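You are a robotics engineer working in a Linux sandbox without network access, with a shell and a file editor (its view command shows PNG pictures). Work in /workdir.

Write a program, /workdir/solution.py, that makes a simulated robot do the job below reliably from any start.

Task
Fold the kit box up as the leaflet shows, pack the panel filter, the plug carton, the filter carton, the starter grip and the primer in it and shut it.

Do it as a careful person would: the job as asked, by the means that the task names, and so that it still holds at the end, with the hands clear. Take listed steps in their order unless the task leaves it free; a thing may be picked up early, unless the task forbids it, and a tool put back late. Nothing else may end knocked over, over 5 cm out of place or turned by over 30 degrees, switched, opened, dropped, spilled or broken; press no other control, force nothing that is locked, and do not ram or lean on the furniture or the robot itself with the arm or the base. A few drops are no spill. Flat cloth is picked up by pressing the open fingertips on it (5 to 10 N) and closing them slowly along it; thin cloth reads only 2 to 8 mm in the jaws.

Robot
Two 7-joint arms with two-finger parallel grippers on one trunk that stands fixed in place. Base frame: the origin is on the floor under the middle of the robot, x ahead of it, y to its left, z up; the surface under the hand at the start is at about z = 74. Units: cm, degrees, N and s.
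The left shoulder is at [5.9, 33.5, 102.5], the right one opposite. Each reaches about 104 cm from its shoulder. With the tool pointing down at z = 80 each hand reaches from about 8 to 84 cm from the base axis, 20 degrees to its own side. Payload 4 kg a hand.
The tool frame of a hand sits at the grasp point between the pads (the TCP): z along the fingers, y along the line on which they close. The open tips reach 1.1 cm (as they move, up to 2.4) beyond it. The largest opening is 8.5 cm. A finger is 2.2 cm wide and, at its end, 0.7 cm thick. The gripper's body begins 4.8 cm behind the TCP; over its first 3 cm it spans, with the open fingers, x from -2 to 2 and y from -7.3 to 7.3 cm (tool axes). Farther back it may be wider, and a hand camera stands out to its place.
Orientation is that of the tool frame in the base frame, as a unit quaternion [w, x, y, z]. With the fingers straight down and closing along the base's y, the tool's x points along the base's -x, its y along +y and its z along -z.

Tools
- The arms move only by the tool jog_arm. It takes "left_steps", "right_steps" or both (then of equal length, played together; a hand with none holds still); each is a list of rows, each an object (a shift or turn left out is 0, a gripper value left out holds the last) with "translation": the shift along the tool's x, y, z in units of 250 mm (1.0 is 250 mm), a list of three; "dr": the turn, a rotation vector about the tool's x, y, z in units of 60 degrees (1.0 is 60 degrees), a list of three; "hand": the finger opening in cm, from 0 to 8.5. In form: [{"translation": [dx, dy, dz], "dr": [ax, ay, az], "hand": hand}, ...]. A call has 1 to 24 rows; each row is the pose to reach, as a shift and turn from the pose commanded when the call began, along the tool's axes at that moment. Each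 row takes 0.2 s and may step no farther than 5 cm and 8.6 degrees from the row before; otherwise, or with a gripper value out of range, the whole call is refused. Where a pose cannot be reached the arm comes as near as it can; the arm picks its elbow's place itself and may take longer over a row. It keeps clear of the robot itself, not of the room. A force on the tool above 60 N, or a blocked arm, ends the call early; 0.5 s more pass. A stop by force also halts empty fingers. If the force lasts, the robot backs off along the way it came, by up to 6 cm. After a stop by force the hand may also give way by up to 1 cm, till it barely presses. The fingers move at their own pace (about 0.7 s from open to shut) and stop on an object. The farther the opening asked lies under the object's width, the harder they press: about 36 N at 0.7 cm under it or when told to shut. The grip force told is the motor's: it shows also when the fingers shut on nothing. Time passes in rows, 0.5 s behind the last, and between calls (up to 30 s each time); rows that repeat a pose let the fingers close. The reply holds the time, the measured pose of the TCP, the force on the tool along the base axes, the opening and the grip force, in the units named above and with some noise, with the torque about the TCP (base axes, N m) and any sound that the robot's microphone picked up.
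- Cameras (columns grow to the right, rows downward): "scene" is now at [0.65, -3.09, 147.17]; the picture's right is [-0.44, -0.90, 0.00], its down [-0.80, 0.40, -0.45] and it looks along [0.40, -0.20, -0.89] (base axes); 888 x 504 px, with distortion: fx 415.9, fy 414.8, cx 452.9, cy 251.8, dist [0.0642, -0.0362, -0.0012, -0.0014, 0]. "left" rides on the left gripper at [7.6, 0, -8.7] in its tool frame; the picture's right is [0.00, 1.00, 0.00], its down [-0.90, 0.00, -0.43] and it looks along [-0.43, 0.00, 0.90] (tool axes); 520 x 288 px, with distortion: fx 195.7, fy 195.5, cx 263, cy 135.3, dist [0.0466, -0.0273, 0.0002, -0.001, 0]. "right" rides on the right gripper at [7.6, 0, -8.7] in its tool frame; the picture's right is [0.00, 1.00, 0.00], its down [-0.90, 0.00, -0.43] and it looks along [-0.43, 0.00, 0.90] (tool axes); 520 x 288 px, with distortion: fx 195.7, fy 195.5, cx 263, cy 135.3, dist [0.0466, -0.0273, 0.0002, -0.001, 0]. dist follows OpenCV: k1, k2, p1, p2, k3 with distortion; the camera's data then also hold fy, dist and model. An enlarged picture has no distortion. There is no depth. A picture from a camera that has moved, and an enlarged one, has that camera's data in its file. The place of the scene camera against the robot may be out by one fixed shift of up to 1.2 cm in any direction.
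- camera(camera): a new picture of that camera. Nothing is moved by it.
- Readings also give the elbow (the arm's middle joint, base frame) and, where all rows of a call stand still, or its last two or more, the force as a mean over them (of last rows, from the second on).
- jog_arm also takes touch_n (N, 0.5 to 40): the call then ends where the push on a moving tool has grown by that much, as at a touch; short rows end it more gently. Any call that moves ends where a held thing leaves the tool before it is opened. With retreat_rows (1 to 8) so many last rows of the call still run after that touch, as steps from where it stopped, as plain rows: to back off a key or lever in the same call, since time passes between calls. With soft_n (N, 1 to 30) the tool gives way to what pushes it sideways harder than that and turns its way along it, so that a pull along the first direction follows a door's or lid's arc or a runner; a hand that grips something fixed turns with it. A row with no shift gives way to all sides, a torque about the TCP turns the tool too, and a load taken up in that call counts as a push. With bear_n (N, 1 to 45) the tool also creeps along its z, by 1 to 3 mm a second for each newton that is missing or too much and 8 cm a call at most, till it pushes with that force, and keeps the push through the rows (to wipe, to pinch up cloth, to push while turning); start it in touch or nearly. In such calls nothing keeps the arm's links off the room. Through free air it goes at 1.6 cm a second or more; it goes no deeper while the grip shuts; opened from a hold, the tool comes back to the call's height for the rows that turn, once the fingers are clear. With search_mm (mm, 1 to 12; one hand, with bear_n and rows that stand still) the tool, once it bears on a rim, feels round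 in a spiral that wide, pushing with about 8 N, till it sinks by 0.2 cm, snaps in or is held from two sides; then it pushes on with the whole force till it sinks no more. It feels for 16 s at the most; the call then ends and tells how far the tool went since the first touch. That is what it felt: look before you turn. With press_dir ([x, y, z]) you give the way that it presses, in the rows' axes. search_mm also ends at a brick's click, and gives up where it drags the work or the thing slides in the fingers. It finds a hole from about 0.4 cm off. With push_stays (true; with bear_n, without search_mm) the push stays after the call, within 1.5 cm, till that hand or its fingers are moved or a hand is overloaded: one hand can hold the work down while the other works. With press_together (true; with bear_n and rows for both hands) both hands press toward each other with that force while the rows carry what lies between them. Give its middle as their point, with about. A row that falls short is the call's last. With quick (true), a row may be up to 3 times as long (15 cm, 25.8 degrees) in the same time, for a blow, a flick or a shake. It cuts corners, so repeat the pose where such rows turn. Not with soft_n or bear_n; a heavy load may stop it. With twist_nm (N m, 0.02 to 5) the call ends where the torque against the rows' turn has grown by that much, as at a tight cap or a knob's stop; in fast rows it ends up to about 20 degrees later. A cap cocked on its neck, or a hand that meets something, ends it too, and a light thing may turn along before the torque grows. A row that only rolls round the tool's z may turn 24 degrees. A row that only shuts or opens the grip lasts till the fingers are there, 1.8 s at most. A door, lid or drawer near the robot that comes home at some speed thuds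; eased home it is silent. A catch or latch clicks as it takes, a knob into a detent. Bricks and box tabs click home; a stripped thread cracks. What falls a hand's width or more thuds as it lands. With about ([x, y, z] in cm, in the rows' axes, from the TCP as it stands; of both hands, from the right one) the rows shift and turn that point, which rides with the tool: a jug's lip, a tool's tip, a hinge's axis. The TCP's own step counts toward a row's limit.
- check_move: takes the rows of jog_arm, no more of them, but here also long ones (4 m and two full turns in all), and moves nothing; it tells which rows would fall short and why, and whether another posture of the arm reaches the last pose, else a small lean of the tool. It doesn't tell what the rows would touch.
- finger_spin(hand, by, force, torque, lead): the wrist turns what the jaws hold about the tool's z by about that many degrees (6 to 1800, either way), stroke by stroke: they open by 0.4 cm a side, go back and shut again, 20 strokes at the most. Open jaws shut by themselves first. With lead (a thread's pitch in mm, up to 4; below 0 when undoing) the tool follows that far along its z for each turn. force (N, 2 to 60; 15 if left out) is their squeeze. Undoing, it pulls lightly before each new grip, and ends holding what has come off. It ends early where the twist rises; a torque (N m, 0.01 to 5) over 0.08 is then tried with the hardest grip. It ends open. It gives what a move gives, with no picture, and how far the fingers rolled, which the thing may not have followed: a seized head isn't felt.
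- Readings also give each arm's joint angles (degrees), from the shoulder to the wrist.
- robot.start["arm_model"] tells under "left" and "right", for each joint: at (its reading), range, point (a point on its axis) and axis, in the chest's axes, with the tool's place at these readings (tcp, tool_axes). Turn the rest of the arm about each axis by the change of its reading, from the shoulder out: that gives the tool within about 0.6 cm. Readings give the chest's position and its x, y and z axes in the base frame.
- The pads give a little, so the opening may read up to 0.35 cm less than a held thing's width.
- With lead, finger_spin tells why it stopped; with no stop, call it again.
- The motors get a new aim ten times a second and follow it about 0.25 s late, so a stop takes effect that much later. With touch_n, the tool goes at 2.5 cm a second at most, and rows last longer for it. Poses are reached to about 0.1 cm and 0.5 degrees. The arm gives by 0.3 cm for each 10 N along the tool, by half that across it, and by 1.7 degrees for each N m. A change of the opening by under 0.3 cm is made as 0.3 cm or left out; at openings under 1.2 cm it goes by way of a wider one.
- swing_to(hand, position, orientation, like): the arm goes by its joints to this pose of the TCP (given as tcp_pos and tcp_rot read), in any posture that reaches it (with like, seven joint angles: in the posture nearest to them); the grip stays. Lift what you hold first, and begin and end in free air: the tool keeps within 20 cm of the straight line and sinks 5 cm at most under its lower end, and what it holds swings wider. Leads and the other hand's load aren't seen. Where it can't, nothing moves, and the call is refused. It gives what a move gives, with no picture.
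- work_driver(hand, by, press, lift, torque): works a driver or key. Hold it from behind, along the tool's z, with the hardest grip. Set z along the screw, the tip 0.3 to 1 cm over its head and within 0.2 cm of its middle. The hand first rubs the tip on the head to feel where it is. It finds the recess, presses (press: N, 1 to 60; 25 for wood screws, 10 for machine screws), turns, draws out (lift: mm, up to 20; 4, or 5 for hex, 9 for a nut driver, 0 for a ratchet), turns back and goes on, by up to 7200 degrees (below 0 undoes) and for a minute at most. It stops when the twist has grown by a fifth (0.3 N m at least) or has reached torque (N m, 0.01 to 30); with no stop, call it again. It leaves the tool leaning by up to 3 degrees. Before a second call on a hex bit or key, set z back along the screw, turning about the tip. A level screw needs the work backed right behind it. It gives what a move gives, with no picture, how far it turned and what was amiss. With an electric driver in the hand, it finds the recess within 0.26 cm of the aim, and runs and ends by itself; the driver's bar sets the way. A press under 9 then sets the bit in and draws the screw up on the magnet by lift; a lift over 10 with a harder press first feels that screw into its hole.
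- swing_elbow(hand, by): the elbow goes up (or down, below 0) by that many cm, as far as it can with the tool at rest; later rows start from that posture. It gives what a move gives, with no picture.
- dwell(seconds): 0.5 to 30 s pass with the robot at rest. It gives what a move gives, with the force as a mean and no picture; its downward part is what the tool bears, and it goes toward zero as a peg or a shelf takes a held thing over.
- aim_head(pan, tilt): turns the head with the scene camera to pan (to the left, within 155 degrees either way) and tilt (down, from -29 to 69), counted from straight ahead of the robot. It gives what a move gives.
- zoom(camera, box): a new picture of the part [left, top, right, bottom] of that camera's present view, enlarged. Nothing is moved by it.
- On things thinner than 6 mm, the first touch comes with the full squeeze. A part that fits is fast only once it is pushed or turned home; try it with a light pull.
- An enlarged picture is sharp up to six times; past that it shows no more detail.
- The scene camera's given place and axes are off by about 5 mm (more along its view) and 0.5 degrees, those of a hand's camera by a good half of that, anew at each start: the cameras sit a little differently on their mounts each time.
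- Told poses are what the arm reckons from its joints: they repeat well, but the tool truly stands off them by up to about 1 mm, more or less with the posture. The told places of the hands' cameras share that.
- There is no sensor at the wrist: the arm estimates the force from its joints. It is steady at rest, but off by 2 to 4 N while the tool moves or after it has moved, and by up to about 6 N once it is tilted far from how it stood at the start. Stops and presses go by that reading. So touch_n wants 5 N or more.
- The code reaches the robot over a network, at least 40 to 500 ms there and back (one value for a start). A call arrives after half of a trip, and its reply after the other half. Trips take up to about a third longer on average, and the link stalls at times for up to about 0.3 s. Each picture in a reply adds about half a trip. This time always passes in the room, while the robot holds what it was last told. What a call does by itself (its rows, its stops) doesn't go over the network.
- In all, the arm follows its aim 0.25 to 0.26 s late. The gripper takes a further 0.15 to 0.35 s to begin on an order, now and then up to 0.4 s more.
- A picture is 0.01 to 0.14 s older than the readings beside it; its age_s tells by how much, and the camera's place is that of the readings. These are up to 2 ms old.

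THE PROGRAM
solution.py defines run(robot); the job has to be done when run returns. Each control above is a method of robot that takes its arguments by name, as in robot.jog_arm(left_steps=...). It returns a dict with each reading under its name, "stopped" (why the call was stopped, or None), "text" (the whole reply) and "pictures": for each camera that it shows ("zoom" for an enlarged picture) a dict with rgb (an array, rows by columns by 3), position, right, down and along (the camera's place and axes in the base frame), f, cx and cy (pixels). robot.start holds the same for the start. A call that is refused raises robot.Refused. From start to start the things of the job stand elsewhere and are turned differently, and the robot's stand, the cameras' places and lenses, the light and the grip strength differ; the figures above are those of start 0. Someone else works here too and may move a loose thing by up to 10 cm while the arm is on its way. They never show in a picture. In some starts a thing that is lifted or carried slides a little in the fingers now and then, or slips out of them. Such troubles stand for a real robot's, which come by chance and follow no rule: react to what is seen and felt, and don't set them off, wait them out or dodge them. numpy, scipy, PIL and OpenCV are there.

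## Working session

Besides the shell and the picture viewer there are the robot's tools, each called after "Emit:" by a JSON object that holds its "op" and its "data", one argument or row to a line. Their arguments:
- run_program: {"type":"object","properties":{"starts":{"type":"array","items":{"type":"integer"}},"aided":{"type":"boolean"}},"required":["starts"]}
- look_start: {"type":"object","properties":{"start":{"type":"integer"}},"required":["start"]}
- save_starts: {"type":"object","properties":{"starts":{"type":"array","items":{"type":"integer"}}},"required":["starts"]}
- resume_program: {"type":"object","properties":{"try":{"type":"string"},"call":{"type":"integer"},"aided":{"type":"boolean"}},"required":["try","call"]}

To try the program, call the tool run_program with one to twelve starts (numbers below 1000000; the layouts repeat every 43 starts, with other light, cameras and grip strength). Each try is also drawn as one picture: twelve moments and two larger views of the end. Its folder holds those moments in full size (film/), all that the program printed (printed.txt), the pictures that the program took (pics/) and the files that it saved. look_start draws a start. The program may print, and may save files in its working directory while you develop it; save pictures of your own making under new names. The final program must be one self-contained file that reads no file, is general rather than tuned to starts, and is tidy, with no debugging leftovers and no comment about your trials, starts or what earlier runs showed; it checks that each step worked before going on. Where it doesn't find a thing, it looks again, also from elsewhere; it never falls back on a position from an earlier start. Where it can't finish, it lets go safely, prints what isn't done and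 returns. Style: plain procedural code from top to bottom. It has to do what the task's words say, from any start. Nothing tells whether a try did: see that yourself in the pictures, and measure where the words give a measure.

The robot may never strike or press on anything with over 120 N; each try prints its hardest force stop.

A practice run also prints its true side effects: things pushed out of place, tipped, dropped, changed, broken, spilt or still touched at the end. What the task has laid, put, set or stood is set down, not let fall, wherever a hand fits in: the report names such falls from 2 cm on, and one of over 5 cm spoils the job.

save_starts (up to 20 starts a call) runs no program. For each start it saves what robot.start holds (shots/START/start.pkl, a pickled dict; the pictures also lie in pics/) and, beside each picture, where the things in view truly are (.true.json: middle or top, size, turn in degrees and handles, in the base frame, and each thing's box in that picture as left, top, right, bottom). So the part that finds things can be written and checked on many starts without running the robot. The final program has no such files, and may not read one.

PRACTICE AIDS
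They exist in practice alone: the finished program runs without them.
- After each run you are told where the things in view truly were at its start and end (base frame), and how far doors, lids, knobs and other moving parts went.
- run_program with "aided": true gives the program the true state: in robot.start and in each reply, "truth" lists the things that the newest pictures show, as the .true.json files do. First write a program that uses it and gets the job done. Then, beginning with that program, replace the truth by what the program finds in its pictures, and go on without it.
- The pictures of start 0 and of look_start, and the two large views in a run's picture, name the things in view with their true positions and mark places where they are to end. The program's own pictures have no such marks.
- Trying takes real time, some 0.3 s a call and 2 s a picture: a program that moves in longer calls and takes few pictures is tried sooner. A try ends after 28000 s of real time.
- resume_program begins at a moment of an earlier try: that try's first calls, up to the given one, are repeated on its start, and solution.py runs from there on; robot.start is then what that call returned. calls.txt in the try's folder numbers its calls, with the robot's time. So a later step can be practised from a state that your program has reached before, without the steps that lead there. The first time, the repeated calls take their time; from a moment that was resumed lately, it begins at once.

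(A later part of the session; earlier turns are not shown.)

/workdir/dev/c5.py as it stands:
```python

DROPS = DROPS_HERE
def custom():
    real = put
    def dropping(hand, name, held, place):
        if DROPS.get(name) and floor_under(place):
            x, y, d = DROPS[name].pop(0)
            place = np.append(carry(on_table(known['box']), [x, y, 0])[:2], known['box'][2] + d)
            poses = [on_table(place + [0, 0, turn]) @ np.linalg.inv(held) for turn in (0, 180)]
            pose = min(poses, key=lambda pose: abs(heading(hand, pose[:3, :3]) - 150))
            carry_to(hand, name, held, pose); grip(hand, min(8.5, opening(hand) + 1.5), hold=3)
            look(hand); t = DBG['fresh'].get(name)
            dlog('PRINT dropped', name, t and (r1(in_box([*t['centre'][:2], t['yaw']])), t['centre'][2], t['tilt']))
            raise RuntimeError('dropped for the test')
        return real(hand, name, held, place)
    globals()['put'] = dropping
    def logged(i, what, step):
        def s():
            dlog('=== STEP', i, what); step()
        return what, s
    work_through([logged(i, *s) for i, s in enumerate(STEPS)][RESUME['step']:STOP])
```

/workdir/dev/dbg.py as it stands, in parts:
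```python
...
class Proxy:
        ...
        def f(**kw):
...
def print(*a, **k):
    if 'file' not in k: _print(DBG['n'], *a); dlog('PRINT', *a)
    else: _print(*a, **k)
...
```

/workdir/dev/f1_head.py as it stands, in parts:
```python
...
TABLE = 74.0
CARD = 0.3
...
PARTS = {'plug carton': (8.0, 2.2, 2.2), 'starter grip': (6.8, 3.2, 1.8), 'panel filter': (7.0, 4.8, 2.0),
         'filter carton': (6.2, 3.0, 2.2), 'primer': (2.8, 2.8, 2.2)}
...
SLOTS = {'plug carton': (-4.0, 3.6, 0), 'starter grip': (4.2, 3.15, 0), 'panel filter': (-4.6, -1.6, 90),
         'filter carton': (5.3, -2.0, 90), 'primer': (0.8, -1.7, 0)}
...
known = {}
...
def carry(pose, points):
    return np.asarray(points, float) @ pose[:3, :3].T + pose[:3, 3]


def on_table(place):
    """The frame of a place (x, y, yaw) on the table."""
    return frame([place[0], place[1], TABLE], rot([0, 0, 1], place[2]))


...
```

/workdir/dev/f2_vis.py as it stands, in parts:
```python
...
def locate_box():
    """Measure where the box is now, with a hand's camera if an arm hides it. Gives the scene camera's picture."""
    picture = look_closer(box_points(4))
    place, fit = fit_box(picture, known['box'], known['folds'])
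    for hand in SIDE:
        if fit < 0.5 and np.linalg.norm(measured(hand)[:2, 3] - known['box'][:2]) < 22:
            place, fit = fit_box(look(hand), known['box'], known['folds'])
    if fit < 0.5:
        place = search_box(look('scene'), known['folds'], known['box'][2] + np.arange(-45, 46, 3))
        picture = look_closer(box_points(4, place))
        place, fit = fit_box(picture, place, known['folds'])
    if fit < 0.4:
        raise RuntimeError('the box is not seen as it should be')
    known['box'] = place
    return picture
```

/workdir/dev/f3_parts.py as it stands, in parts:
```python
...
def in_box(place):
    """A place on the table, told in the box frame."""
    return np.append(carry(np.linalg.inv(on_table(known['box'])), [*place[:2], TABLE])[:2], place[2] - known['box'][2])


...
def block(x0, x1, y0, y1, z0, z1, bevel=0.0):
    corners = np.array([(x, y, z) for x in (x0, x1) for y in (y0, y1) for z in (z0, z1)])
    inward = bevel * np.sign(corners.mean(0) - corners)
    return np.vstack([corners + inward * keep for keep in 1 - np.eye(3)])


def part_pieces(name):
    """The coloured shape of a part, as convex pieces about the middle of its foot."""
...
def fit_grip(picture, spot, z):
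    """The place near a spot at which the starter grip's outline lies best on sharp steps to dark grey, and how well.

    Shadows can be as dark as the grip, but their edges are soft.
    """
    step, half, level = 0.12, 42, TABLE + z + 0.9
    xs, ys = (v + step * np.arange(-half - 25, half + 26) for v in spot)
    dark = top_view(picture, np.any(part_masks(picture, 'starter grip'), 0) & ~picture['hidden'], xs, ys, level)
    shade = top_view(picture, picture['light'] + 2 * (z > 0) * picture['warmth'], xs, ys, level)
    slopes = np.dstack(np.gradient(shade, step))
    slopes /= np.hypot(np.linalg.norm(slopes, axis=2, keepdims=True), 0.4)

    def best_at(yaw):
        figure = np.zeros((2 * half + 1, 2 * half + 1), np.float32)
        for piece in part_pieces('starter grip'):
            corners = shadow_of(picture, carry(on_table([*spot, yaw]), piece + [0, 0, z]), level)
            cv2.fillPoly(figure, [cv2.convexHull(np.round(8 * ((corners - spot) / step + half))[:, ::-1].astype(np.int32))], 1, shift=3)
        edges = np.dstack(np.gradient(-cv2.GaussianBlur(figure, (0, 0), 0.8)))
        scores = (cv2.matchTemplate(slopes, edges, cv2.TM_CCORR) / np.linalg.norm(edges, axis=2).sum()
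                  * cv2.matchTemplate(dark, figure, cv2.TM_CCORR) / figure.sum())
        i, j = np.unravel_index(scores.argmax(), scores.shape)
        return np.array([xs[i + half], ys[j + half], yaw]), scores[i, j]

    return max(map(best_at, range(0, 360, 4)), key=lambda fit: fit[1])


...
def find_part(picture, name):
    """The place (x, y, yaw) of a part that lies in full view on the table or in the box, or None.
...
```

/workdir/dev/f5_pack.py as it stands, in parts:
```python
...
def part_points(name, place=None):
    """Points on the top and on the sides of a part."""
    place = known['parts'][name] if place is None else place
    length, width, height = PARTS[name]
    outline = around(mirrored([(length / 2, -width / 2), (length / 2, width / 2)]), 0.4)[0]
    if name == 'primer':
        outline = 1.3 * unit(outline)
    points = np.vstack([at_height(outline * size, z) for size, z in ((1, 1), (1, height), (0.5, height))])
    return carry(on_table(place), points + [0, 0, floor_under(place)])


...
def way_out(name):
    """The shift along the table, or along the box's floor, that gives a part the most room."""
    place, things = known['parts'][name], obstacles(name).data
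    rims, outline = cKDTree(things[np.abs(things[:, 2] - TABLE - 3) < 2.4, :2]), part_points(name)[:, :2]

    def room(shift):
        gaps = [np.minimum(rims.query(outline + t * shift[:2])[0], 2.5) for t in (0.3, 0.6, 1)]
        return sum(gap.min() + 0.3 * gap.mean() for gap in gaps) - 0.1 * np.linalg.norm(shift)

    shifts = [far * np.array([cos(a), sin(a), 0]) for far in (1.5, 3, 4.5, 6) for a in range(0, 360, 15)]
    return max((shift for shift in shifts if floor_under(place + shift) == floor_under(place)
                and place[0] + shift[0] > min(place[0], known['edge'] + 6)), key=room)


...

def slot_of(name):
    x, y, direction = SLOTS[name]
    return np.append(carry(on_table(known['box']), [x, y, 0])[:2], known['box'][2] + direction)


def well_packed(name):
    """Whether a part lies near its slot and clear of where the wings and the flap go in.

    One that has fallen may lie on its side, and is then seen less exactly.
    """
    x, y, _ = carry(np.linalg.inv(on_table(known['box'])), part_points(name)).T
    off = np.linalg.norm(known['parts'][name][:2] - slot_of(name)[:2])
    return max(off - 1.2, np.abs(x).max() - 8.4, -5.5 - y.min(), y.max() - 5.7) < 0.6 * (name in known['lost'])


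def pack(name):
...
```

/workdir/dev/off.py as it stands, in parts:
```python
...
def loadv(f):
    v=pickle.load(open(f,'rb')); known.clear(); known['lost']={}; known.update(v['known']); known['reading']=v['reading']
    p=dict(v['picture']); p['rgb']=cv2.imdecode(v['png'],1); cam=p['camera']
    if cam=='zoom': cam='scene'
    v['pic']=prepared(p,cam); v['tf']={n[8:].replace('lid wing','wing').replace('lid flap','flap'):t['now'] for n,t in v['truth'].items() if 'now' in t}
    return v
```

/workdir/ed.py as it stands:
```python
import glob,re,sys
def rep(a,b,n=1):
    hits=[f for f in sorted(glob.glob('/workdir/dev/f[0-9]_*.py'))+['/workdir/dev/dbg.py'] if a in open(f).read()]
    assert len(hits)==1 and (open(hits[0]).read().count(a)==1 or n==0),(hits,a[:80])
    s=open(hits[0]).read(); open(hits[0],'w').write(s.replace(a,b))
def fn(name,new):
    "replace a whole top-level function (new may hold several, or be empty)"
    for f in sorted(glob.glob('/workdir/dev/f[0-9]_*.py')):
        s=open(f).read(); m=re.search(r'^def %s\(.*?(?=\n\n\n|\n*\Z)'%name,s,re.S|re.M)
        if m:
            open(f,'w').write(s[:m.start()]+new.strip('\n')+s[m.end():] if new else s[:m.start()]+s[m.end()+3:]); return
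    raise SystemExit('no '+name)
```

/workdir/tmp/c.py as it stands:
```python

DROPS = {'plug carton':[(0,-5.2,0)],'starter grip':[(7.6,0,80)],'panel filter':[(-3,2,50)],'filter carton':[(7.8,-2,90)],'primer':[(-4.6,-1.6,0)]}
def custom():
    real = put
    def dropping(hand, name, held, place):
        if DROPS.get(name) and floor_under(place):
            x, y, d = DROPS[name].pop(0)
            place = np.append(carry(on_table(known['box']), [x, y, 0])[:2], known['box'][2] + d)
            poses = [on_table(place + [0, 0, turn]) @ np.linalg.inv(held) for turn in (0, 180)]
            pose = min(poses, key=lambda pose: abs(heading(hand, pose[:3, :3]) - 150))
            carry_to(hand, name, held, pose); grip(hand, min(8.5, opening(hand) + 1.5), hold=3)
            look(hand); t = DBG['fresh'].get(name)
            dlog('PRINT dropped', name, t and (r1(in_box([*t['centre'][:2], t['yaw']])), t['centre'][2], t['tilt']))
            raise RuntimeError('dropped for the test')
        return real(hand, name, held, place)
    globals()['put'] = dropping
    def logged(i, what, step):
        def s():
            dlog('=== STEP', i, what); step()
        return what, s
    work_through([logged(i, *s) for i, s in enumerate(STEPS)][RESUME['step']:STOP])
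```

```bash
cd /workdir && ./lg 070 | grep -v "force on the tool changed" | cut -c1-130
```

```text
477 === STEP 10 pack the filter carton
478 LOC [43.7, 9.4, -83.8] err[-0, -0.1, 0.1] yaw0.2 | ls=88 lw=91 lbe=84
480 PART filter carton scene err 0.67 0.3 tilt 0
480 GRASP filter carton None
480 GRASP filter carton None
480 DRAG filter carton [7.9, -1.2, 90] -> [5.2, -2.4, 90]
488 LOC [43, 10.6, -85.2] err[-0, -0.1, 0.1] yaw-0.2 | ls=88 lw=91 lbe=84
488 GRASP filter carton None
488 GRASP filter carton None
488 DRAG filter carton [7.2, -1.9, 89.8] -> [4.2, -1.7, 89.8]
496 LOC [43.1, 11.2, -85.5] err[-0, -0.1, 0.1] yaw-0.5 | ls=88 lw=91 lbe=84
496 GRASP filter carton ('left', [41.8, 4.9, 77.3], 183, [0, 0, -1], 3, 3.8)
498 PART filter carton left err 0.29 -1.2 tilt 0
498 GRASP filter carton ('left', [41.4, 4.9, 77.3], 184, [0, 0, -1], 3, 3.8)
504 HELD filter carton True [0.3, 0, 0.1] 0
505 LOC [43.1, 11.2, -85.3] err[-0, -0.1, 0.1] yaw-0.3 | rs=88 wt=76 iw=103 fw=90 rbe=84 bw=35 ls=88 lbe=84 rw=91
511 PART filter carton left err 0.33 -0.2 tilt 0
512 PACKED filter carton True [5.3, -2, 90.1]
512 === STEP 11 pack the primer
513 LOC [43.1, 11.2, -85.4] err[-0, -0.1, 0.1] yaw-0.4 | ls=88 lbe=84 wt=76 lw=91 iw=103 fw=90 bw=35 rbe=84
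513 GRASP primer ('left', [76.1, 19.8, 77.1], 166, [0.25, -0.06, -0.97], 2.3, 4.1)
515 GRASP primer ('left', [76, 19.5, 77.1], 183, [0.26, 0.01, -0.97], 2.3, 4.1)
521 HELD primer True [0.1, 0, 0.1] 0
522 LOC [43.1, 11.2, -85.4] err[-0, -0.1, 0.1] yaw-0.4 | f=47 lw=91 rw=91 bw=35 lbe=84 rbe=84 ls=88 rs=88
526 PRINT dropped primer ([-4.4, -1.5, 20.4], 77.4, 0)
526 PRINT Trouble on the way to pack the primer: dropped for the test.
529 === STEP 11 pack the primer
530 LOC [43.1, 11.2, -85.4] err[-0, -0.1, 0.1] yaw-0.4 | ls=88 lw=91 lbe=84
532 PART primer scene err 1.22 0 tilt 0
532 GRASP primer ('left', [41.7, 15.9, 77.4], 177, [0.26, -0.02, -0.97], 2.3, 3.0999999999999996)
534 PART primer left err 0.79 0 tilt 0
534 GRASP primer ('left', [40.4, 15.4, 77.2], 210, [0, 0, -1], 2.3, 3.0999999999999996)
537 PRINT Trouble on the way to pack the primer: the fingers meet something beside the primer.
541 === STEP 11 pack the primer
542 LOC [43.1, 11.2, -85.4] err[-0, -0.1, 0.1] yaw-0.4 | ls=88 lw=91 lbe=84
542 GRASP primer None
542 GRASP primer None
542 DRAG primer [-4.4, -2.3, 85.8] -> [-7.4, -2.9, 85.8]
548 PART primer left err 0.61 0 tilt 0
550 LOC [43.1, 11.2, -85.4] err[-0, -0.1, 0.1] yaw-0.4 | ls=88 lw=91 lbe=84
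550 GRASP primer None
550 GRASP primer None
550 DRAG primer [-7.1, -2.2, 85] -> [-7.4, -0.7, 85]
556 PART primer left err 0.70 0 tilt 0
558 LOC [43.1, 11.2, -85.4] err[-0, -0.1, 0.1] yaw-0.4 | ls=88 lw=91 lbe=84
558 GRASP primer ('left', [42.3, 18.1, 77.4], 86, [0.02, 0.26, -0.97], 2.3, 3.0999999999999996)
560 PART primer left err 1.37 0 tilt 0
560 GRASP primer ('left', [42.4, 18.8, 77.4], 94, [-0.02, 0.26, -0.97], 2.3, 3.0999999999999996)
563 PRINT Trouble on the way to pack the primer: the fingers meet something beside the primer.
566 === STEP 11 pack the primer
567 LOC [43.1, 11.2, -85.4] err[-0, -0.1, 0.1] yaw-0.4 | ls=88 lw=91 lbe=84
567 GRASP primer None
567 GRASP primer None
567 DRAG primer [-8.2, -0.1, 89.7] -> [-7.2, -1.2, 89.7]
573 PART primer left err 0.63 0 tilt 0
575 LOC [43.1, 11.2, -85.4] err[-0, -0.1, 0.1] yaw-0.4 | ls=88 lw=91 lbe=84
575 GRASP primer None
575 GRASP primer None
575 DRAG primer [-6.4, -1.2, 80.3] -> [-7.6, -2.2, 80.3]
581 PART primer left err 0.66 0 tilt 0
583 LOC [43.1, 11.2, -85.4] err[-0, -0.1, 0.1] yaw-0.4 | ls=88 lw=91 lbe=84
583 GRASP primer None
583 GRASP primer None
583 DRAG primer [-7.5, -2.1, 81.7] -> [-7.3, -3.6, 81.7]
589 PART primer left err 0.70 0 tilt 0
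591 LOC [42.6, 11.1, -84.1] err[-0, -0.1, 0.1] yaw-0.1 | ls=88 lw=91 lbe=83
591 GRASP primer None
591 GRASP primer None
591 DRAG primer [-7.4, -2.7, 79.9] -> [-7.2, -1.2, 79.9]
597 PART primer left err 0.68 0 tilt 0
599 LOC [42.6, 11.1, -84.1] err[0, -0.1, 0.1] yaw-0.1 | ls=88 lw=91 lbe=83
599 GRASP primer ('left', [41, 18.1, 77.2], 91, [0, 0, -1], 2.3, 4.1)
601 PART primer left err 0.88 0 tilt 0
601 GRASP primer None
601 GRASP primer None
601 DRAG primer [-7.4, -1.2, 84.7] -> [-7.3, 0.3, 84.7]
607 PART primer left err 0.70 0 tilt 0
609 LOC [42.6, 11.1, -84.1] err[0, -0.1, 0.1] yaw-0.1 | ls=88 lw=91 lbe=83
609 GRASP primer None
609 GRASP primer None
609 DRAG primer [-7, 0.2, 80] -> [-7.5, -1.2, 80]
615 PART primer left err 0.65 0 tilt 0
617 LOC [42.6, 11.1, -84.1] err[0, -0.1, 0.1] yaw-0.1 | ls=88 lw=91 lbe=83
617 PRINT Trouble on the way to pack the primer: the fingers do not get round the primer.
619 === STEP 11 pack the primer
620 LOC [42.6, 11.1, -84.1] err[0, -0.1, 0.1] yaw-0.1 | ls=88 lw=91 lbe=83
620 GRASP primer ('left', [40.9, 17.8, 77.4], 86, [0.02, 0.26, -0.97], 2.3, 3.0999999999999996)
622 PART primer left err 1.38 0 tilt 0
622 GRASP primer None
622 GRASP primer None
622 DRAG primer [-8.2, -0.7, 80.2] -> [-7.3, 0.5, 80.2]
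628 PART primer left err 0.60 0 tilt 0
630 LOC [42.6, 11.1, -84.2] err[0, -0.1, 0.1] yaw-0.2 | ls=88 lw=91 lbe=83
630 GRASP primer None
630 GRASP primer None
630 DRAG primer [-6.6, 0.2, 85.6] -> [-7.8, -0.7, 85.6]
636 PART primer left err 0.69 0 tilt 0
638 LOC [42.6, 11.1, -84.2] err[0, -0.1, 0.1] yaw-0.2 | ls=88 lw=91 lbe=83
638 GRASP primer ('left', [41.2, 18.1, 77.4], 86, [0.02, 0.26, -0.97], 2.3, 3.0999999999999996)
640 PART primer left err 1.41 0 tilt 0
640 GRASP primer None
640 GRASP primer None
640 DRAG primer [-8.4, -0.3, 88.5] -> [-7, 0.3, 88.5]
646 PART primer left err 0.63 0 tilt 0
648 LOC [42.6, 11.1, -84.1] err[0, -0.1, 0.1] yaw-0.1 | ls=88 lw=91 lbe=83
648 GRASP primer None
648 GRASP primer None
648 DRAG primer [-6.2, -0, 84.6] -> [-7.4, -1, 84.6]
654 PART primer left err 0.70 0 tilt 0
656 LOC [42.6, 11.1, -84.2] err[0, -0.1, 0.1] yaw-0.2 | ls=88 lw=91 lbe=83
656 GRASP primer ('left', [40.9, 17.8, 77.4], 86, [0.02, 0.26, -0.97], 2.3, 3.0999999999999996)
658 PART primer left err 1.40 0 tilt 0
658 PRINT Trouble on the way to pack the primer: the fingers do not get round the primer.
660 PRINT Not done: pack the primer; shut the lid.
660 PRINT end t=1406
```

```bash
cd /workdir && python3 - <<'E'
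from ed import *
fn('floor_under','''
def slot_of(name):
    x, y, direction = SLOTS[name]
    return np.append(carry(on_table(known['box']), [x, y, 0])[:2], known['box'][2] + direction)


def floor_under(place):
    """How far above the table a thing rests at this place: on the table, on the box's floor or on a packed part."""
    for name in known['packed']:
        spot = carry(np.linalg.inv(on_table(slot_of(name))), [*place[:2], TABLE])
        if place is not known['parts'][name] and (np.abs(spot[:2]) < np.array(PARTS[name][:2]) / 2).all():
            return CARD + PARTS[name][2]
    x, y, _ = in_box(place)
    return CARD if abs(x) < 9.5 and abs(y) < 7 else 0.0
''')
rep('''def slot_of(name):
    x, y, direction = SLOTS[name]
    return np.append(carry(on_table(known['box']), [x, y, 0])[:2], known['box'][2] + direction)


def well_packed''','''def well_packed''')
rep('''    known['box'] = place
    return picture
''','''    known['box'] = place
    known['parts'].update({name: slot_of(name) for name in known['packed']})
    return picture
''')
rep("if floor_under(place + shift) == floor_under(place)\n","if (floor_under(place + shift) > 0) == (floor_under(place) > 0)\n")
E
./mk from=070_start47:529:11
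```

```text
(no output)
```

Emit:
{"op": "resume_program", "data": {
  "try": "runs/070_start47",
  "call": 529,
  "aided": true
}}

```text
start 47: the program ran to its end; ended at 1243 s after 58 calls; force stops 0; side effects: none; picture: runs/071_start47/film.png
truly, at the start (base frame, cm): kit box middle [42.8, 16.9, 74.1], turned -103.0 degrees; panel filter middle [47.4, 37.4, 75.0], turned -94.0 degrees; kit box inside top [42.9, 16.9, 74.3], turned -103.0 degrees; plug carton middle [35.9, 37.9, 75.1], turned 20.0 degrees; filter carton middle [32.8, -19.3, 75.1], turned 25.0 degrees; starter grip middle [47.7, -16.7, 74.9], turned -161.0 degrees; primer middle [76.7, 19.6, 75.1], turned 24.0 degrees; kit box right back ear middle [49.3, 2.9, 74.1], turned to 0.0 degrees (shut 90.0, open 0.0); kit box right side middle [40.0, 5.1, 74.1], turned to 0.0 degrees (shut 90.0, open 0.0); kit box right lid wing middle [58.7, 1.8, 74.1], turned to 0.0 degrees (shut 90.0, open 0.0); kit box left side middle [45.6, 28.7, 74.1], turned to 0.0 degrees (shut 90.0, open 0.0); kit box right front ear middle [30.5, 7.4, 74.1], turned to -0.0 degrees (shut 90.0, open 0.0); kit box left front ear middle [36.1, 30.9, 74.1], turned to -0.0 degrees (shut 90.0, open 0.0); kit box back wall middle [52.1, 14.7, 74.1], turned to -0.0 degrees (shut 90.0, open 0.0); kit box left back ear middle [54.9, 26.5, 74.1], turned to 0.0 degrees (shut 90.0, open 0.0); kit box lid middle [61.0, 12.6, 74.1], turned to -0.0 degrees (shut 90.0, open 0.0)
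truly, at the end (base frame, cm): kit box middle [43.3, 11.5, 74.1], turned -84.0 degrees; panel filter middle [41.4, 15.8, 75.3], turned 5.0 degrees; kit box inside top [43.5, 11.5, 74.3], turned -84.0 degrees; plug carton middle [46.6, 15.8, 75.4], turned -84.0 degrees; filter carton middle [42.2, 6.0, 75.4], turned 6.0 degrees; starter grip middle [47.0, 7.3, 75.9], turned -84.0 degrees; primer middle [41.7, 10.2, 75.4], turned -147.0 degrees; kit box left side middle [42.3, 21.1, 76.6], turned to 89.5 degrees (shut 90.0, open 0.0); kit box left lid wing middle [42.8, 20.7, 77.0], turned to 90.1 degrees (shut 90.0, open 0.0); kit box right side middle [44.3, 1.8, 76.6], turned to 89.5 degrees (shut 90.0, open 0.0); kit box right lid wing middle [44.7, 2.4, 77.0], turned to 90.2 degrees (shut 90.0, open 0.0); kit box right front ear middle [37.2, 4.1, 76.6], turned to 89.6 degrees (shut 90.0, open 0.0); kit box left front ear middle [35.8, 17.5, 76.6], turned to 89.6 degrees (shut 90.0, open 0.0); kit box left back ear middle [49.4, 19.0, 76.6], turned to 89.8 degrees (shut 90.0, open 0.0); kit box right back ear middle [50.8, 5.3, 76.6], turned to 89.8 degrees (shut 90.0, open 0.0); kit box wall top middle [36.5, 10.8, 79.1], turned to 76.5 degrees (shut 90.0, open 0.0)
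truly, parts that move: kit box right back ear turns from 90 (shut) to 0 (open) degrees: 0 at the start, 0 to 89.8 on the way, 89.8 at the end; kit box right side turns from 90 (shut) to 0 (open) degrees: 0 at the start, 0 to 89.5 on the way, 89.5 at the end; kit box right lid wing turns from 90 (shut) to 0 (open) degrees: 0 at the start, 0 to 90.9 on the way, 90.2 at the end; kit box left side turns from 90 (shut) to 0 (open) degrees: 0 at the start, 0 to 89.5 on the way, 89.5 at the end; kit box right front ear turns from 90 (shut) to 0 (open) degrees: -0 at the start, -0 to 90.2 on the way, 89.6 at the end; kit box left front ear turns from 90 (shut) to 0 (open) degrees: -0 at the start, -0 to 89.6 on the way, 89.6 at the end; kit box back wall turns from 90 (shut) to 0 (open) degrees: -0 at the start, -0 to 90.5 on the way, 88.3 at the end; kit box left back ear turns from 90 (shut) to 0 (open) degrees: 0 at the start, 0 to 90 on the way, 89.8 at the end
587 The kit box is folded, packed and shut.
587 end t=1241
```

```bash
cd /workdir && ./lg 071 | grep -v "force on the tool changed" | cut -c1-130 | head -40
```

```text
529 === STEP 11 pack the primer t=1122
530 LOC [43.1, 11.2, -85.4] err[-0, -0.1, 0.1] yaw-0.4 | ls=88 lw=91 lbe=84
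532 GRASP primer ('left', [41.3, 15.5, 79.2], 177, [0, 0, -1], 2.3, 4.1)
534 GRASP primer ('left', [41, 15.5, 79.2], 178, [0, 0, -1], 2.3, 4.1)
541 HELD primer True [0.3, -0, 0] 0
542 LOC [43.1, 11.2, -85.5] err[-0, -0.1, 0.1] yaw-0.5 | wt=76 ls=88 iw=103 fw=90 lbe=84 bw=35 rs=88 rbe=84 lw=91
549 PACKED primer True [1, -1.7, 87.1]
549 === STEP 12 shut the lid t=1158
551 LOC [43.1, 11.2, -85.4] err[-0, -0.1, 0.1] yaw-0.4 | ls=88 rs=88 lbe=84 rbe=84 wt=76 lw=91 rw=91 iw=103 fw=90
553 LOC [43.1, 11.2, -85.5] err[-0, -0.1, 0.1] yaw-0.5 | wt=76 rs=88 iw=103 fw=90 rbe=84 bw=35 ls=88 lbe=84 rw=91
563 LOC [43, 11.3, -85.4] err[0, -0.1, 0.1] yaw-0.4 | l=58 f=47 lw=91 wt=76 bw=90 rw=91 iw=103 lbe=90 fw=90
586 ANG lid 90 true 94.2 right:[90, 90] scene:[85, 96]
587 LOC [43.3, 11.4, -84.3] err[0, -0.1, 0.1] yaw-0.3 | ls=90 lw=90 rs=90 rw=90 rfe=90 lfe=90 lbe=90 rbe=90 wt=76
587 ANG lid 90 true None right:[90, 90]
587 PRINT The kit box is folded, packed and shut.
587 PRINT end t=1241
```

```bash
cd /workdir && sed "s/DROPS_HERE/{'plug carton':[(-9.0,0,10)],'starter grip':[(-12.5,3,70)],'panel filter':[(0,-6.2,10)],'filter carton':[(6,6.5,10)],'primer':[(8.0,-5.1,0)]}/" dev/c5.py > tmp/c.py; ./mk from=064_start50:280:6 with=tmp/c.py stop=12
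```

```text
(no output)
```

Emit:
{"op": "resume_program", "data": {
  "try": "runs/064_start50",
  "call": 280,
  "aided": true
}}

```text
start 50: the program ran to its end; ended at 1009 s after 225 calls; force stops 0; side effects: none; picture: runs/072_start50/film.png
truly, at the start (base frame, cm): kit box middle [47.8, 11.4, 74.1], turned -113.0 degrees; panel filter middle [62.1, 30.6, 75.0], turned -18.0 degrees; kit box inside top [47.9, 11.4, 74.3], turned -113.0 degrees; plug carton middle [27.4, 30.2, 75.1], turned -47.0 degrees; filter carton middle [49.0, -20.1, 75.1], turned 110.0 degrees; starter grip middle [35.3, -14.4, 74.9], turned 111.0 degrees; primer middle [51.1, 30.3, 75.1], turned 153.0 degrees; kit box right side middle [43.0, 0.3, 74.1], turned to 0.0 degrees (shut 90.0, open 0.0); kit box right back ear middle [51.8, -3.4, 74.1], turned to 0.0 degrees (shut 90.0, open 0.0); kit box right front ear middle [34.1, 4.1, 74.1], turned to -0.0 degrees (shut 90.0, open 0.0); kit box right lid wing middle [61.0, -6.2, 74.1], turned to 0.0 degrees (shut 90.0, open 0.0); kit box back wall middle [56.6, 7.7, 74.1], turned to -0.0 degrees (shut 90.0, open 0.0); kit box left front ear middle [43.6, 26.4, 74.1], turned to -0.0 degrees (shut 90.0, open 0.0); kit box lid middle [65.0, 4.1, 74.1], turned to 0.0 degrees (shut 90.0, open 0.0); kit box front wall middle [38.9, 15.2, 74.1], turned to -0.0 degrees (shut 90.0, open 0.0); kit box left side middle [52.5, 22.6, 74.1], turned to 0.0 degrees (shut 90.0, open 0.0)
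truly, at the end (base frame, cm): kit box middle [43.9, 11.9, 74.1], turned -100.0 degrees; panel filter middle [62.1, 30.6, 75.0], turned -18.0 degrees; kit box inside top [44.1, 11.9, 74.3], turned -100.0 degrees; plug carton middle [48.3, 15.2, 75.4], turned 80.0 degrees; filter carton middle [49.0, -20.1, 75.1], turned 110.0 degrees; starter grip middle [46.3, 7.4, 75.9], turned -100.0 degrees; primer middle [51.1, 30.3, 75.1], turned 153.0 degrees; kit box left side middle [45.7, 21.5, 76.6], turned to 88.6 degrees (shut 90.0, open 0.0); kit box left back ear middle [52.2, 17.5, 76.7], turned to 83.7 degrees (shut 90.0, open 0.0); kit box left lid wing middle [61.1, 18.2, 82.6], turned to 90.1 degrees (shut 90.0, open 0.0); kit box wall top middle [37.2, 13.2, 79.1], turned to 75.9 degrees (shut 90.0, open 0.0); leaflet middle [79.2, -34.7, 87.3], turned -97.0 degrees; kit box inner wall middle [37.6, 13.1, 76.8], turned to 103.0 degrees (shut 90.0, open 0.0); kit box front wall middle [36.9, 13.2, 76.6], turned to 89.6 degrees (shut 90.0, open 0.0)
truly, parts that move: kit box right side turns from 90 (shut) to 0 (open) degrees: 0 at the start, 0 to 150.6 on the way, 88.6 at the end; kit box right back ear turns from 90 (shut) to 0 (open) degrees: 0 at the start, -40.7 to 157.3 on the way, 83.7 at the end; kit box right front ear turns from 90 (shut) to 0 (open) degrees: -0 at the start, -40.8 to 155.9 on the way, 89.6 at the end; kit box right lid wing turns from 90 (shut) to 0 (open) degrees: 0 at the start, 0 to 169.4 on the way, 89.5 at the end; kit box back wall turns from 90 (shut) to 0 (open) degrees: -0 at the start, -0 to 36.1 on the way, 35.6 at the end; kit box left front ear turns from 90 (shut) to 0 (open) degrees: -0 at the start, -35.4 to 158.3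 on the way, 89.6 at the end; kit box lid turns from 90 (shut) to 0 (open) degrees: 0 at the start, 0 to 0.6 on the way, 0.1 at the end; kit box front wall turns from 90 (shut) to 0 (open) degrees: -0 at the start, -0 to 91.8 on the way, 89.6 at the end
318 Trouble on the way to pack the plug carton: dropped for the test.
352 Trouble on the way to pack the starter grip: dropped for the test.
415 Trouble on the way to pack the starter grip: the starter grip does not lie in its place.
439 Trouble on the way to pack the starter grip: not found: starter grip.
472 Trouble on the way to pack the starter grip: the fingers do not get round the starter grip.
503 Trouble on the way to pack the starter grip: the fingers do not get round the starter grip.
505 Not done: pack the starter grip; pack the panel filter; pack the filter carton; pack the primer.
505 end t=1009
```

```bash
cd /workdir && ./lg 072 | grep -v "force on the tool changed\|LOC" | cut -c1-130 | head -120
```

```text
280 === STEP 6 set the tray down
286 ANG back wall 34 true None scene:[34]
291 PLACE [41.5, 11.8, -98.9] -> [44, 12, -100] [] edge 23.25
305 PLACE [44, 12, -100.5] -> [44, 12, -100.5] [] edge 23.25
305 === STEP 7 pack the plug carton
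306 GRASP plug carton ('left', [28, 29.9, 77.3], 133, [-0.18, 0.19, -0.97], 2.2, 4)
308 GRASP plug carton ('left', [27.7, 29.8, 77.3], 132, [-0.17, 0.19, -0.97], 2.2, 4)
314 HELD plug carton True [0, -0, -0] 0
318 PRINT dropped plug carton ([-1.6, 3.6, 208.4], 75.4, 180)
318 PRINT Trouble on the way to pack the plug carton: dropped for the test.
320 === STEP 7 pack the plug carton
323 PART plug carton scene err 0.26 1.2 tilt 180
323 GRASP plug carton ('left', [48.1, 13, 77.4], 109, [0, 0, -1], 2.2, 4)
325 GRASP plug carton ('left', [47.8, 12.9, 77.4], 108, [0, 0, -1], 2.2, 4)
331 HELD plug carton True [-0, 0, -0] 180
339 PACKED plug carton True [-4, 3.6, 179.9]
339 === STEP 8 pack the starter grip
340 GRASP starter grip ('right', [35.3, -14.2, 77], 68, [0, 0, -1], 3.2, 5)
342 GRASP starter grip ('right', [35.4, -14.4, 77], 68, [0, 0, -1], 3.2, 5)
348 HELD starter grip True [-0, 0, 0] 0
352 PRINT dropped starter grip ([-12.3, 2.5, 116.4], 75.6, 90)
352 PRINT Trouble on the way to pack the starter grip: dropped for the test.
354 === STEP 8 pack the starter grip
357 PART starter grip missed in scene
359 PART starter grip missed in scene
361 PART starter grip missed in scene
366 PART starter grip left err 0.91 0 tilt 90
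367 GRASP starter grip None
367 GRASP starter grip None
367 DRAG starter grip [-11.5, 2.8, 116.4] -> [-15.3, 7.4, 116.4]
373 PART starter grip left err 0.60 0 tilt 90
375 GRASP starter grip None
375 GRASP starter grip ('left', [53.6, 27.1, 76.3], 106, [0, 0, -1], 6.8, 7.6)
375 GRASP starter grip ('left', [53.6, 27.1, 76.3], 106, [0, 0, -1], 6.8, 7.6)
377 PART starter grip left err 0.56 0 tilt 90
377 GRASP starter grip ('left', [53.6, 27, 76.3], 106, [0, 0, -1], 6.8, 7.6)
383 HELD starter grip True [0.6, 0, -0.6] 90
389 PART starter grip left err 0.60 0 tilt 90
390 GRASP starter grip ('left', [47.9, 40, 77], 196, [0, 0, -1], 3.2, 5)
392 PART starter grip missed under hand
394 PART starter grip scene err 0.78 0 tilt 90
394 GRASP starter grip ('left', [48.5, 38.8, 77], 196, [0, 0, -1], 3.2, 5)
396 PART starter grip left err 0.84 0 tilt 90
396 GRASP starter grip ('left', [48.6, 38.8, 77], 196, [0, 0, -1], 3.2, 5)
407 HELD starter grip True [-0.1, 0, -0.7] 90
414 PART starter grip missed under hand
415 PRINT Trouble on the way to pack the starter grip: the starter grip does not lie in its place.
417 === STEP 8 pack the starter grip
420 PART starter grip missed in scene
422 PART starter grip missed in scene
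424 PART starter grip missed in scene
435 PART starter grip missed under hand
439 PRINT Trouble on the way to pack the starter grip: not found: starter grip.
441 === STEP 8 pack the starter grip
444 PART starter grip scene err 0.71 0 tilt 90
444 GRASP starter grip ('left', [47, 7.1, 77.3], 80, [0, 0, -1], 3.2, 4)
446 PART starter grip missed under hand
448 PART starter grip scene err 0.69 0 tilt 90
448 GRASP starter grip ('left', [46.9, 7.1, 77.3], 80, [0, 0, -1], 3.2, 4)
450 PART starter grip missed under hand
452 PART starter grip scene err 0.69 4 tilt 90
452 GRASP starter grip ('left', [47, 7.2, 77.3], 84, [0, 0, -1], 3.2, 4)
454 PART starter grip missed under hand
456 PART starter grip scene err 0.73 0 tilt 90
456 GRASP starter grip ('left', [47, 7.1, 77.3], 80, [0, 0, -1], 3.2, 4)
458 PART starter grip missed under hand
460 PART starter grip scene err 0.69 0 tilt 90
460 GRASP starter grip ('left', [47, 7.2, 77.3], 80, [0, 0, -1], 3.2, 4)
462 PART starter grip missed under hand
464 PART starter grip scene err 0.68 0 tilt 90
464 GRASP starter grip ('left', [46.9, 7.1, 77.3], 80, [0, 0, -1], 3.2, 4)
466 PART starter grip missed under hand
468 PART starter grip scene err 0.72 0 tilt 90
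468 GRASP starter grip ('left', [47, 7.2, 77.3], 80, [0, 0, -1], 3.2, 4)
470 PART starter grip missed under hand
472 PART starter grip scene err 0.70 0 tilt 90
472 PRINT Trouble on the way to pack the starter grip: the fingers do not get round the starter grip.
474 === STEP 8 pack the starter grip
475 GRASP starter grip ('left', [47, 7.2, 77.3], 80, [0, 0, -1], 3.2, 4)
477 PART starter grip missed under hand
479 PART starter grip scene err 0.70 0 tilt 90
479 GRASP starter grip ('left', [47, 7.1, 77.3], 80, [0, 0, -1], 3.2, 4)
481 PART starter grip missed under hand
483 PART starter grip scene err 0.75 0 tilt 90
483 GRASP starter grip ('left', [47, 7.2, 77.3], 80, [0, 0, -1], 3.2, 4)
485 PART starter grip missed under hand
487 PART starter grip scene err 0.75 0 tilt 90
487 GRASP starter grip ('left', [47, 7.1, 77.3], 80, [0, 0, -1], 3.2, 4)
489 PART starter grip missed under hand
489 PART primer left err 0.27 0 tilt 0
491 PART starter grip scene err 0.67 0 tilt 90
491 GRASP starter grip ('left', [46.9, 7.2, 77.3], 80, [0, 0, -1], 3.2, 4)
493 PART starter grip missed under hand
495 PART starter grip scene err 0.71 0 tilt 90
495 GRASP starter grip ('left', [47, 7.1, 77.3], 80, [0, 0, -1], 3.2, 4)
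497 PART starter grip missed under hand
499 PART starter grip scene err 0.72 0 tilt 90
499 GRASP starter grip ('left', [46.9, 7.1, 77.3], 80, [0, 0, -1], 3.2, 4)
501 PART starter grip missed under hand
503 PART starter grip scene err 0.68 0 tilt 90
503 PRINT Trouble on the way to pack the starter grip: the fingers do not get round the starter grip.
505 PRINT Not done: pack the starter grip; pack the panel filter; pack the filter carton; pack the primer.
505 PRINT end t=1009
```

```bash
cd /workdir && python3 - <<'E'
from ed import *
rep('''    def best_at(yaw):
        figure = np.zeros((2 * half + 1, 2 * half + 1), np.float32)
        for piece in part_pieces('starter grip'):''','''    def best_at(pieces, yaw):
        figure = np.zeros((2 * half + 1, 2 * half + 1), np.float32)
        for piece in pieces:''')
rep('''    return max(map(best_at, range(0, 360, 4)), key=lambda fit: fit[1])''',
'''    postures = [(part_pieces('starter grip'), 360)]
    if 'starter grip' in known['lost']:
        postures.append(([block(-3.4, 3.4, -0.9, 0.9, 0, 1.8, 0.3), block(-0.75, 0.75, -0.8, 0.8, 1, 3.2, 0.3)], 180))
    return max((best_at(pieces, yaw) for pieces, turn in postures for yaw in range(0, turn, 4)), key=lambda fit: fit[1])''')
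rep("    Shadows can be as dark as the grip, but their edges are soft.\n","    Shadows can be as dark as the grip, but their edges are soft. After a fall it may stand with its stem up.\n")
E
cat > tmp/t23.py <<'E'
exec(open('/workdir/dev/off.py').read())
from multiprocessing import Pool
cv2.setNumThreads(1)
_fg=fit_grip
def one(f):
    v=loadv(f); p=v['pic']; t=v['truth'].get('starter grip')
    if not t or not t['tilt'] and '066' not in f and '065' not in f: return None
    known['lost']={'starter grip':np.array(t['centre'])}; L=[]
    def fg(*a): r=_fg(*a); L.append(r); return r
    globals()['fit_grip']=fg; r=find_part(p,'starter grip'); L.sort(key=lambda b:-b[1])
    return f"{f[14:17]} {f.split('/')[-1][:5]} {p['camera']:5} tilt {t['tilt']} "+('None' if r is None else f"err {np.linalg.norm(r[:2]-t['centre'][:2]):.2f}")+' | '+' '.join(f"{s:.2f}@{np.linalg.norm(q[:2]-t['centre'][:2]):.1f}" for q,s in L[:3])
fs=sorted(glob.glob('/workdir/runs/069*/v[34]*_parts.pkl'))[5:22]+sorted(glob.glob('/workdir/runs/072*/v*_parts.pkl'))[8:38]+sorted(glob.glob('/workdir/runs/065*/v*_parts.pkl'))[:6]
print('\n'.join(r for r in Pool().map(one,fs) if r))
E
OMP_NUM_THREADS=1 python3 tmp/t23.py
```

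```text
069 v366_ scene tilt 90 err 1.97 | 0.60@2.0 0.43@15.7 0.36@71.0
069 v368_ scene tilt 90 err 1.29 | 0.58@1.3 0.37@2.1 0.33@13.6
069 v370_ scene tilt 90 err 2.55 | 0.69@2.6 0.42@15.4 0.39@2.9
069 v374_ left  tilt 90 err 0.75 | 0.87@0.8 0.85@0.8 0.22@14.1
069 v377_ left  tilt 90 err 0.32 | 0.87@0.3 0.79@0.4 0.32@2.2
069 v393_ left  tilt 90 err 0.13 | 0.83@0.1 0.40@10.0 0.40@10.0
069 v396_ right tilt 90 err 0.19 | 0.87@0.2 0.87@0.2 0.35@10.4
069 v414_ right tilt 90 err 0.43 | 0.88@0.4 0.86@0.4
069 v418_ left  tilt 90 None | 
069 v435_ scene tilt 90 err 0.50 | 0.68@0.5 0.63@0.7 0.46@10.6
069 v441_ left  tilt 90 err 0.45 | 0.66@0.5 0.16@21.7
069 v445_ left  tilt 90 err 0.65 | 0.70@0.6 0.20@10.6 0.14@21.3
069 v459_ left  tilt 90 err 0.18 | 0.74@0.2
072 v359_ scene tilt 90 None | 0.50@1.2 0.50@1.2 0.35@4.8
072 v361_ scene tilt 90 None | 0.41@0.2 0.36@5.6 0.25@23.6
072 v366_ left  tilt 90 err 0.31 | 0.74@0.3 0.24@23.5 0.20@23.1
072 v373_ left  tilt 90 err 0.08 | 0.80@0.1 0.43@0.7 0.27@14.1
072 v377_ left  tilt 90 err 0.08 | 0.74@0.1
072 v389_ left  tilt 90 err 0.09 | 0.77@0.1
072 v392_ left  tilt 90 err 0.07 | 0.77@0.1 0.76@0.0
072 v394_ scene tilt 90 err 0.14 | 0.86@0.1 0.85@0.2 0.38@20.9
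072 v396_ left  tilt 90 err 0.15 | 0.80@0.1
072 v414_ left  tilt 90 err 0.12 | 0.71@0.1 0.69@0.2 0.23@4.3
072 v420_ scene tilt 90 err 0.29 | 0.77@0.3 0.76@0.1 0.43@1.4
072 v422_ scene tilt 90 err 0.52 | 0.77@0.5 0.76@0.6 0.76@0.6
072 v424_ scene tilt 90 err 0.85 | 0.76@0.8 0.76@0.8 0.37@11.4
072 v429_ left  tilt 90 err 0.16 | 0.69@0.2 0.67@0.2 0.29@14.9
072 v432_ left  tilt 90 err 0.53 | 0.67@0.5 0.23@16.3 0.19@18.0
072 v435_ right tilt 90 err 0.03 | 0.70@0.0 0.36@12.5 0.27@16.6
072 v438_ right tilt 90 None | 0.47@3.3 0.45@3.3
072 v444_ scene tilt 90 err 0.27 | 0.77@0.3 0.76@0.2 0.42@1.4
072 v446_ left  tilt 90 err 0.29 | 0.69@0.3 0.37@13.7 0.32@3.3
072 v448_ scene tilt 90 err 0.26 | 0.77@0.3 0.76@0.1 0.43@1.4
072 v450_ left  tilt 90 err 0.23 | 0.73@0.2 0.69@0.2 0.39@3.4
072 v452_ scene tilt 90 err 0.28 | 0.77@0.3 0.75@0.2 0.44@1.4
072 v454_ left  tilt 90 err 0.14 | 0.68@0.1 0.37@3.2 0.36@14.1
072 v456_ scene tilt 90 err 0.18 | 0.78@0.2 0.38@10.7 0.37@11.5
072 v458_ left  tilt 90 err 0.16 | 0.70@0.2 0.37@14.0 0.35@3.4
072 v460_ scene tilt 90 err 0.24 | 0.78@0.2 0.76@0.2 0.42@1.6
072 v462_ left  tilt 90 err 0.13 | 0.71@0.1 0.70@0.2 0.39@3.3
072 v464_ scene tilt 90 err 0.26 | 0.76@0.3 0.75@0.1 0.43@1.4
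072 v466_ left  tilt 90 err 0.19 | 0.71@0.2 0.70@0.2 0.20@8.9
072 v468_ scene tilt 90 err 0.17 | 0.77@0.2 0.76@0.1 0.43@1.4
065 v309_ scene tilt 0 err 0.23 | 0.80@0.2 0.79@0.3 0.32@21.6
065 v315_ right tilt 0 err 0.10 | 0.82@0.1 0.81@0.1 0.79@0.1
065 v319_ right tilt 0 err 0.11 | 0.76@0.1 0.43@1.7
065 v322_ scene tilt 0 err 0.22 | 0.87@0.2 0.86@0.2 0.33@22.6
065 v324_ right tilt 0 err 0.12 | 0.74@0.1 0.71@0.1 0.44@5.0
065 v326_ scene tilt 0 err 0.24 | 0.86@0.2 0.86@0.2 0.32@21.4
```

```bash
cd /workdir && ./mk from=072_start50:354:8 with=tmp/c.py stop=12 && sed -i "s/'starter grip':\[(-12.5,3,70)\],//" solution.py && grep -n "^DROPS" solution.py
```

```text
1814:DROPS = {'plug carton':[(-9.0,0,10)],'panel filter':[(0,-6.2,10)],'filter carton':[(6,6.5,10)],'primer':[(8.0,-5.1,0)]}
```

Emit:
{"op": "resume_program", "data": {
  "try": "runs/072_start50",
  "call": 354,
  "aided": true
}}

```text
start 50: the program ran to its end; ended at 1259 s after 275 calls; force stops 0; side effects: none; picture: runs/073_start50/film.png
truly, at the start (base frame, cm): kit box middle [47.8, 11.4, 74.1], turned -113.0 degrees; panel filter middle [62.1, 30.6, 75.0], turned -18.0 degrees; kit box inside top [47.9, 11.4, 74.3], turned -113.0 degrees; plug carton middle [27.4, 30.2, 75.1], turned -47.0 degrees; filter carton middle [49.0, -20.1, 75.1], turned 110.0 degrees; starter grip middle [35.3, -14.4, 74.9], turned 111.0 degrees; primer middle [51.1, 30.3, 75.1], turned 153.0 degrees; kit box right side middle [43.0, 0.3, 74.1], turned to 0.0 degrees (shut 90.0, open 0.0); kit box right back ear middle [51.8, -3.4, 74.1], turned to 0.0 degrees (shut 90.0, open 0.0); kit box right front ear middle [34.1, 4.1, 74.1], turned to -0.0 degrees (shut 90.0, open 0.0); kit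 box right lid wing middle [61.0, -6.2, 74.1], turned to 0.0 degrees (shut 90.0, open 0.0); kit box back wall middle [56.6, 7.7, 74.1], turned to -0.0 degrees (shut 90.0, open 0.0); kit box left front ear middle [43.6, 26.4, 74.1], turned to -0.0 degrees (shut 90.0, open 0.0); kit box lid middle [65.0, 4.1, 74.1], turned to 0.0 degrees (shut 90.0, open 0.0); kit box front wall middle [38.9, 15.2, 74.1], turned to -0.0 degrees (shut 90.0, open 0.0); kit box left side middle [52.5, 22.6, 74.1], turned to 0.0 degrees (shut 90.0, open 0.0)
truly, at the end (base frame, cm): kit box middle [41.1, 11.7, 74.1], turned -105.0 degrees; panel filter middle [40.8, 16.6, 75.3], turned -15.0 degrees; kit box inside top [41.3, 11.6, 74.3], turned -105.0 degrees; plug carton middle [45.7, 14.7, 75.4], turned 75.0 degrees; filter carton middle [44.1, 5.5, 75.4], turned 73.0 degrees; starter grip middle [41.7, 8.2, 75.9], turned -115.0 degrees; primer middle [51.1, 30.3, 75.1], turned 153.0 degrees; kit box left side middle [43.6, 21.1, 76.6], turned to 88.6 degrees (shut 90.0, open 0.0); kit box left back ear middle [49.9, 16.6, 76.7], turned to 81.3 degrees (shut 90.0, open 0.0); kit box wall top middle [34.5, 13.4, 79.1], turned to 75.9 degrees (shut 90.0, open 0.0); leaflet middle [79.2, -34.7, 87.3], turned -97.0 degrees; kit box left lid wing middle [59.9, 16.2, 81.0], turned to 90.1 degrees (shut 90.0, open 0.0); kit box inner wall middle [34.8, 13.3, 76.8], turned to 103.0 degrees (shut 90.0, open 0.0); kit box front wall middle [34.2, 13.5, 76.6], turned to 89.6 degrees (shut 90.0, open 0.0)
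truly, parts that move: kit box right side turns from 90 (shut) to 0 (open) degrees: 0 at the start, 0 to 89.5 on the way, 89.5 at the end; kit box right back ear turns from 90 (shut) to 0 (open) degrees: 0 at the start, 0 to 84.1 on the way, 83.3 at the end; kit box right front ear turns from 90 (shut) to 0 (open) degrees: -0 at the start, -0 to 89.6 on the way, 89.6 at the end; kit box right lid wing turns from 90 (shut) to 0 (open) degrees: 0 at the start, 0 to 89.5 on the way, 89.4 at the end; kit box back wall turns from 90 (shut) to 0 (open) degrees: -0 at the start, -0 to 35.9 on the way, 26.4 at the end; kit box left front ear turns from 90 (shut) to 0 (open) degrees: -0 at the start, -0 to 89.6 on the way, 89.6 at the end; kit box lid turns from 90 (shut) to 0 (open) degrees: 0 at the start, -0.5 to 0.3 on the way, -0.5 at the end; kit box front wall turns from 90 (shut) to 0 (open) degrees: -0 at the start, -0 to 89.7 on the way, 89.6 at the end
409 Trouble on the way to pack the panel filter: dropped for the test.
459 Trouble on the way to pack the filter carton: dropped for the test.
485 Trouble on the way to pack the filter carton: the fingers meet something beside the filter carton.
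532 Trouble on the way to pack the filter carton: the fingers do not get round the filter carton.
579 Trouble on the way to pack the filter carton: the fingers do not get round the filter carton.
627 Trouble on the way to pack the filter carton: the fingers do not get round the filter carton.
629 Not done: pack the filter carton; pack the primer.
629 end t=1259
```

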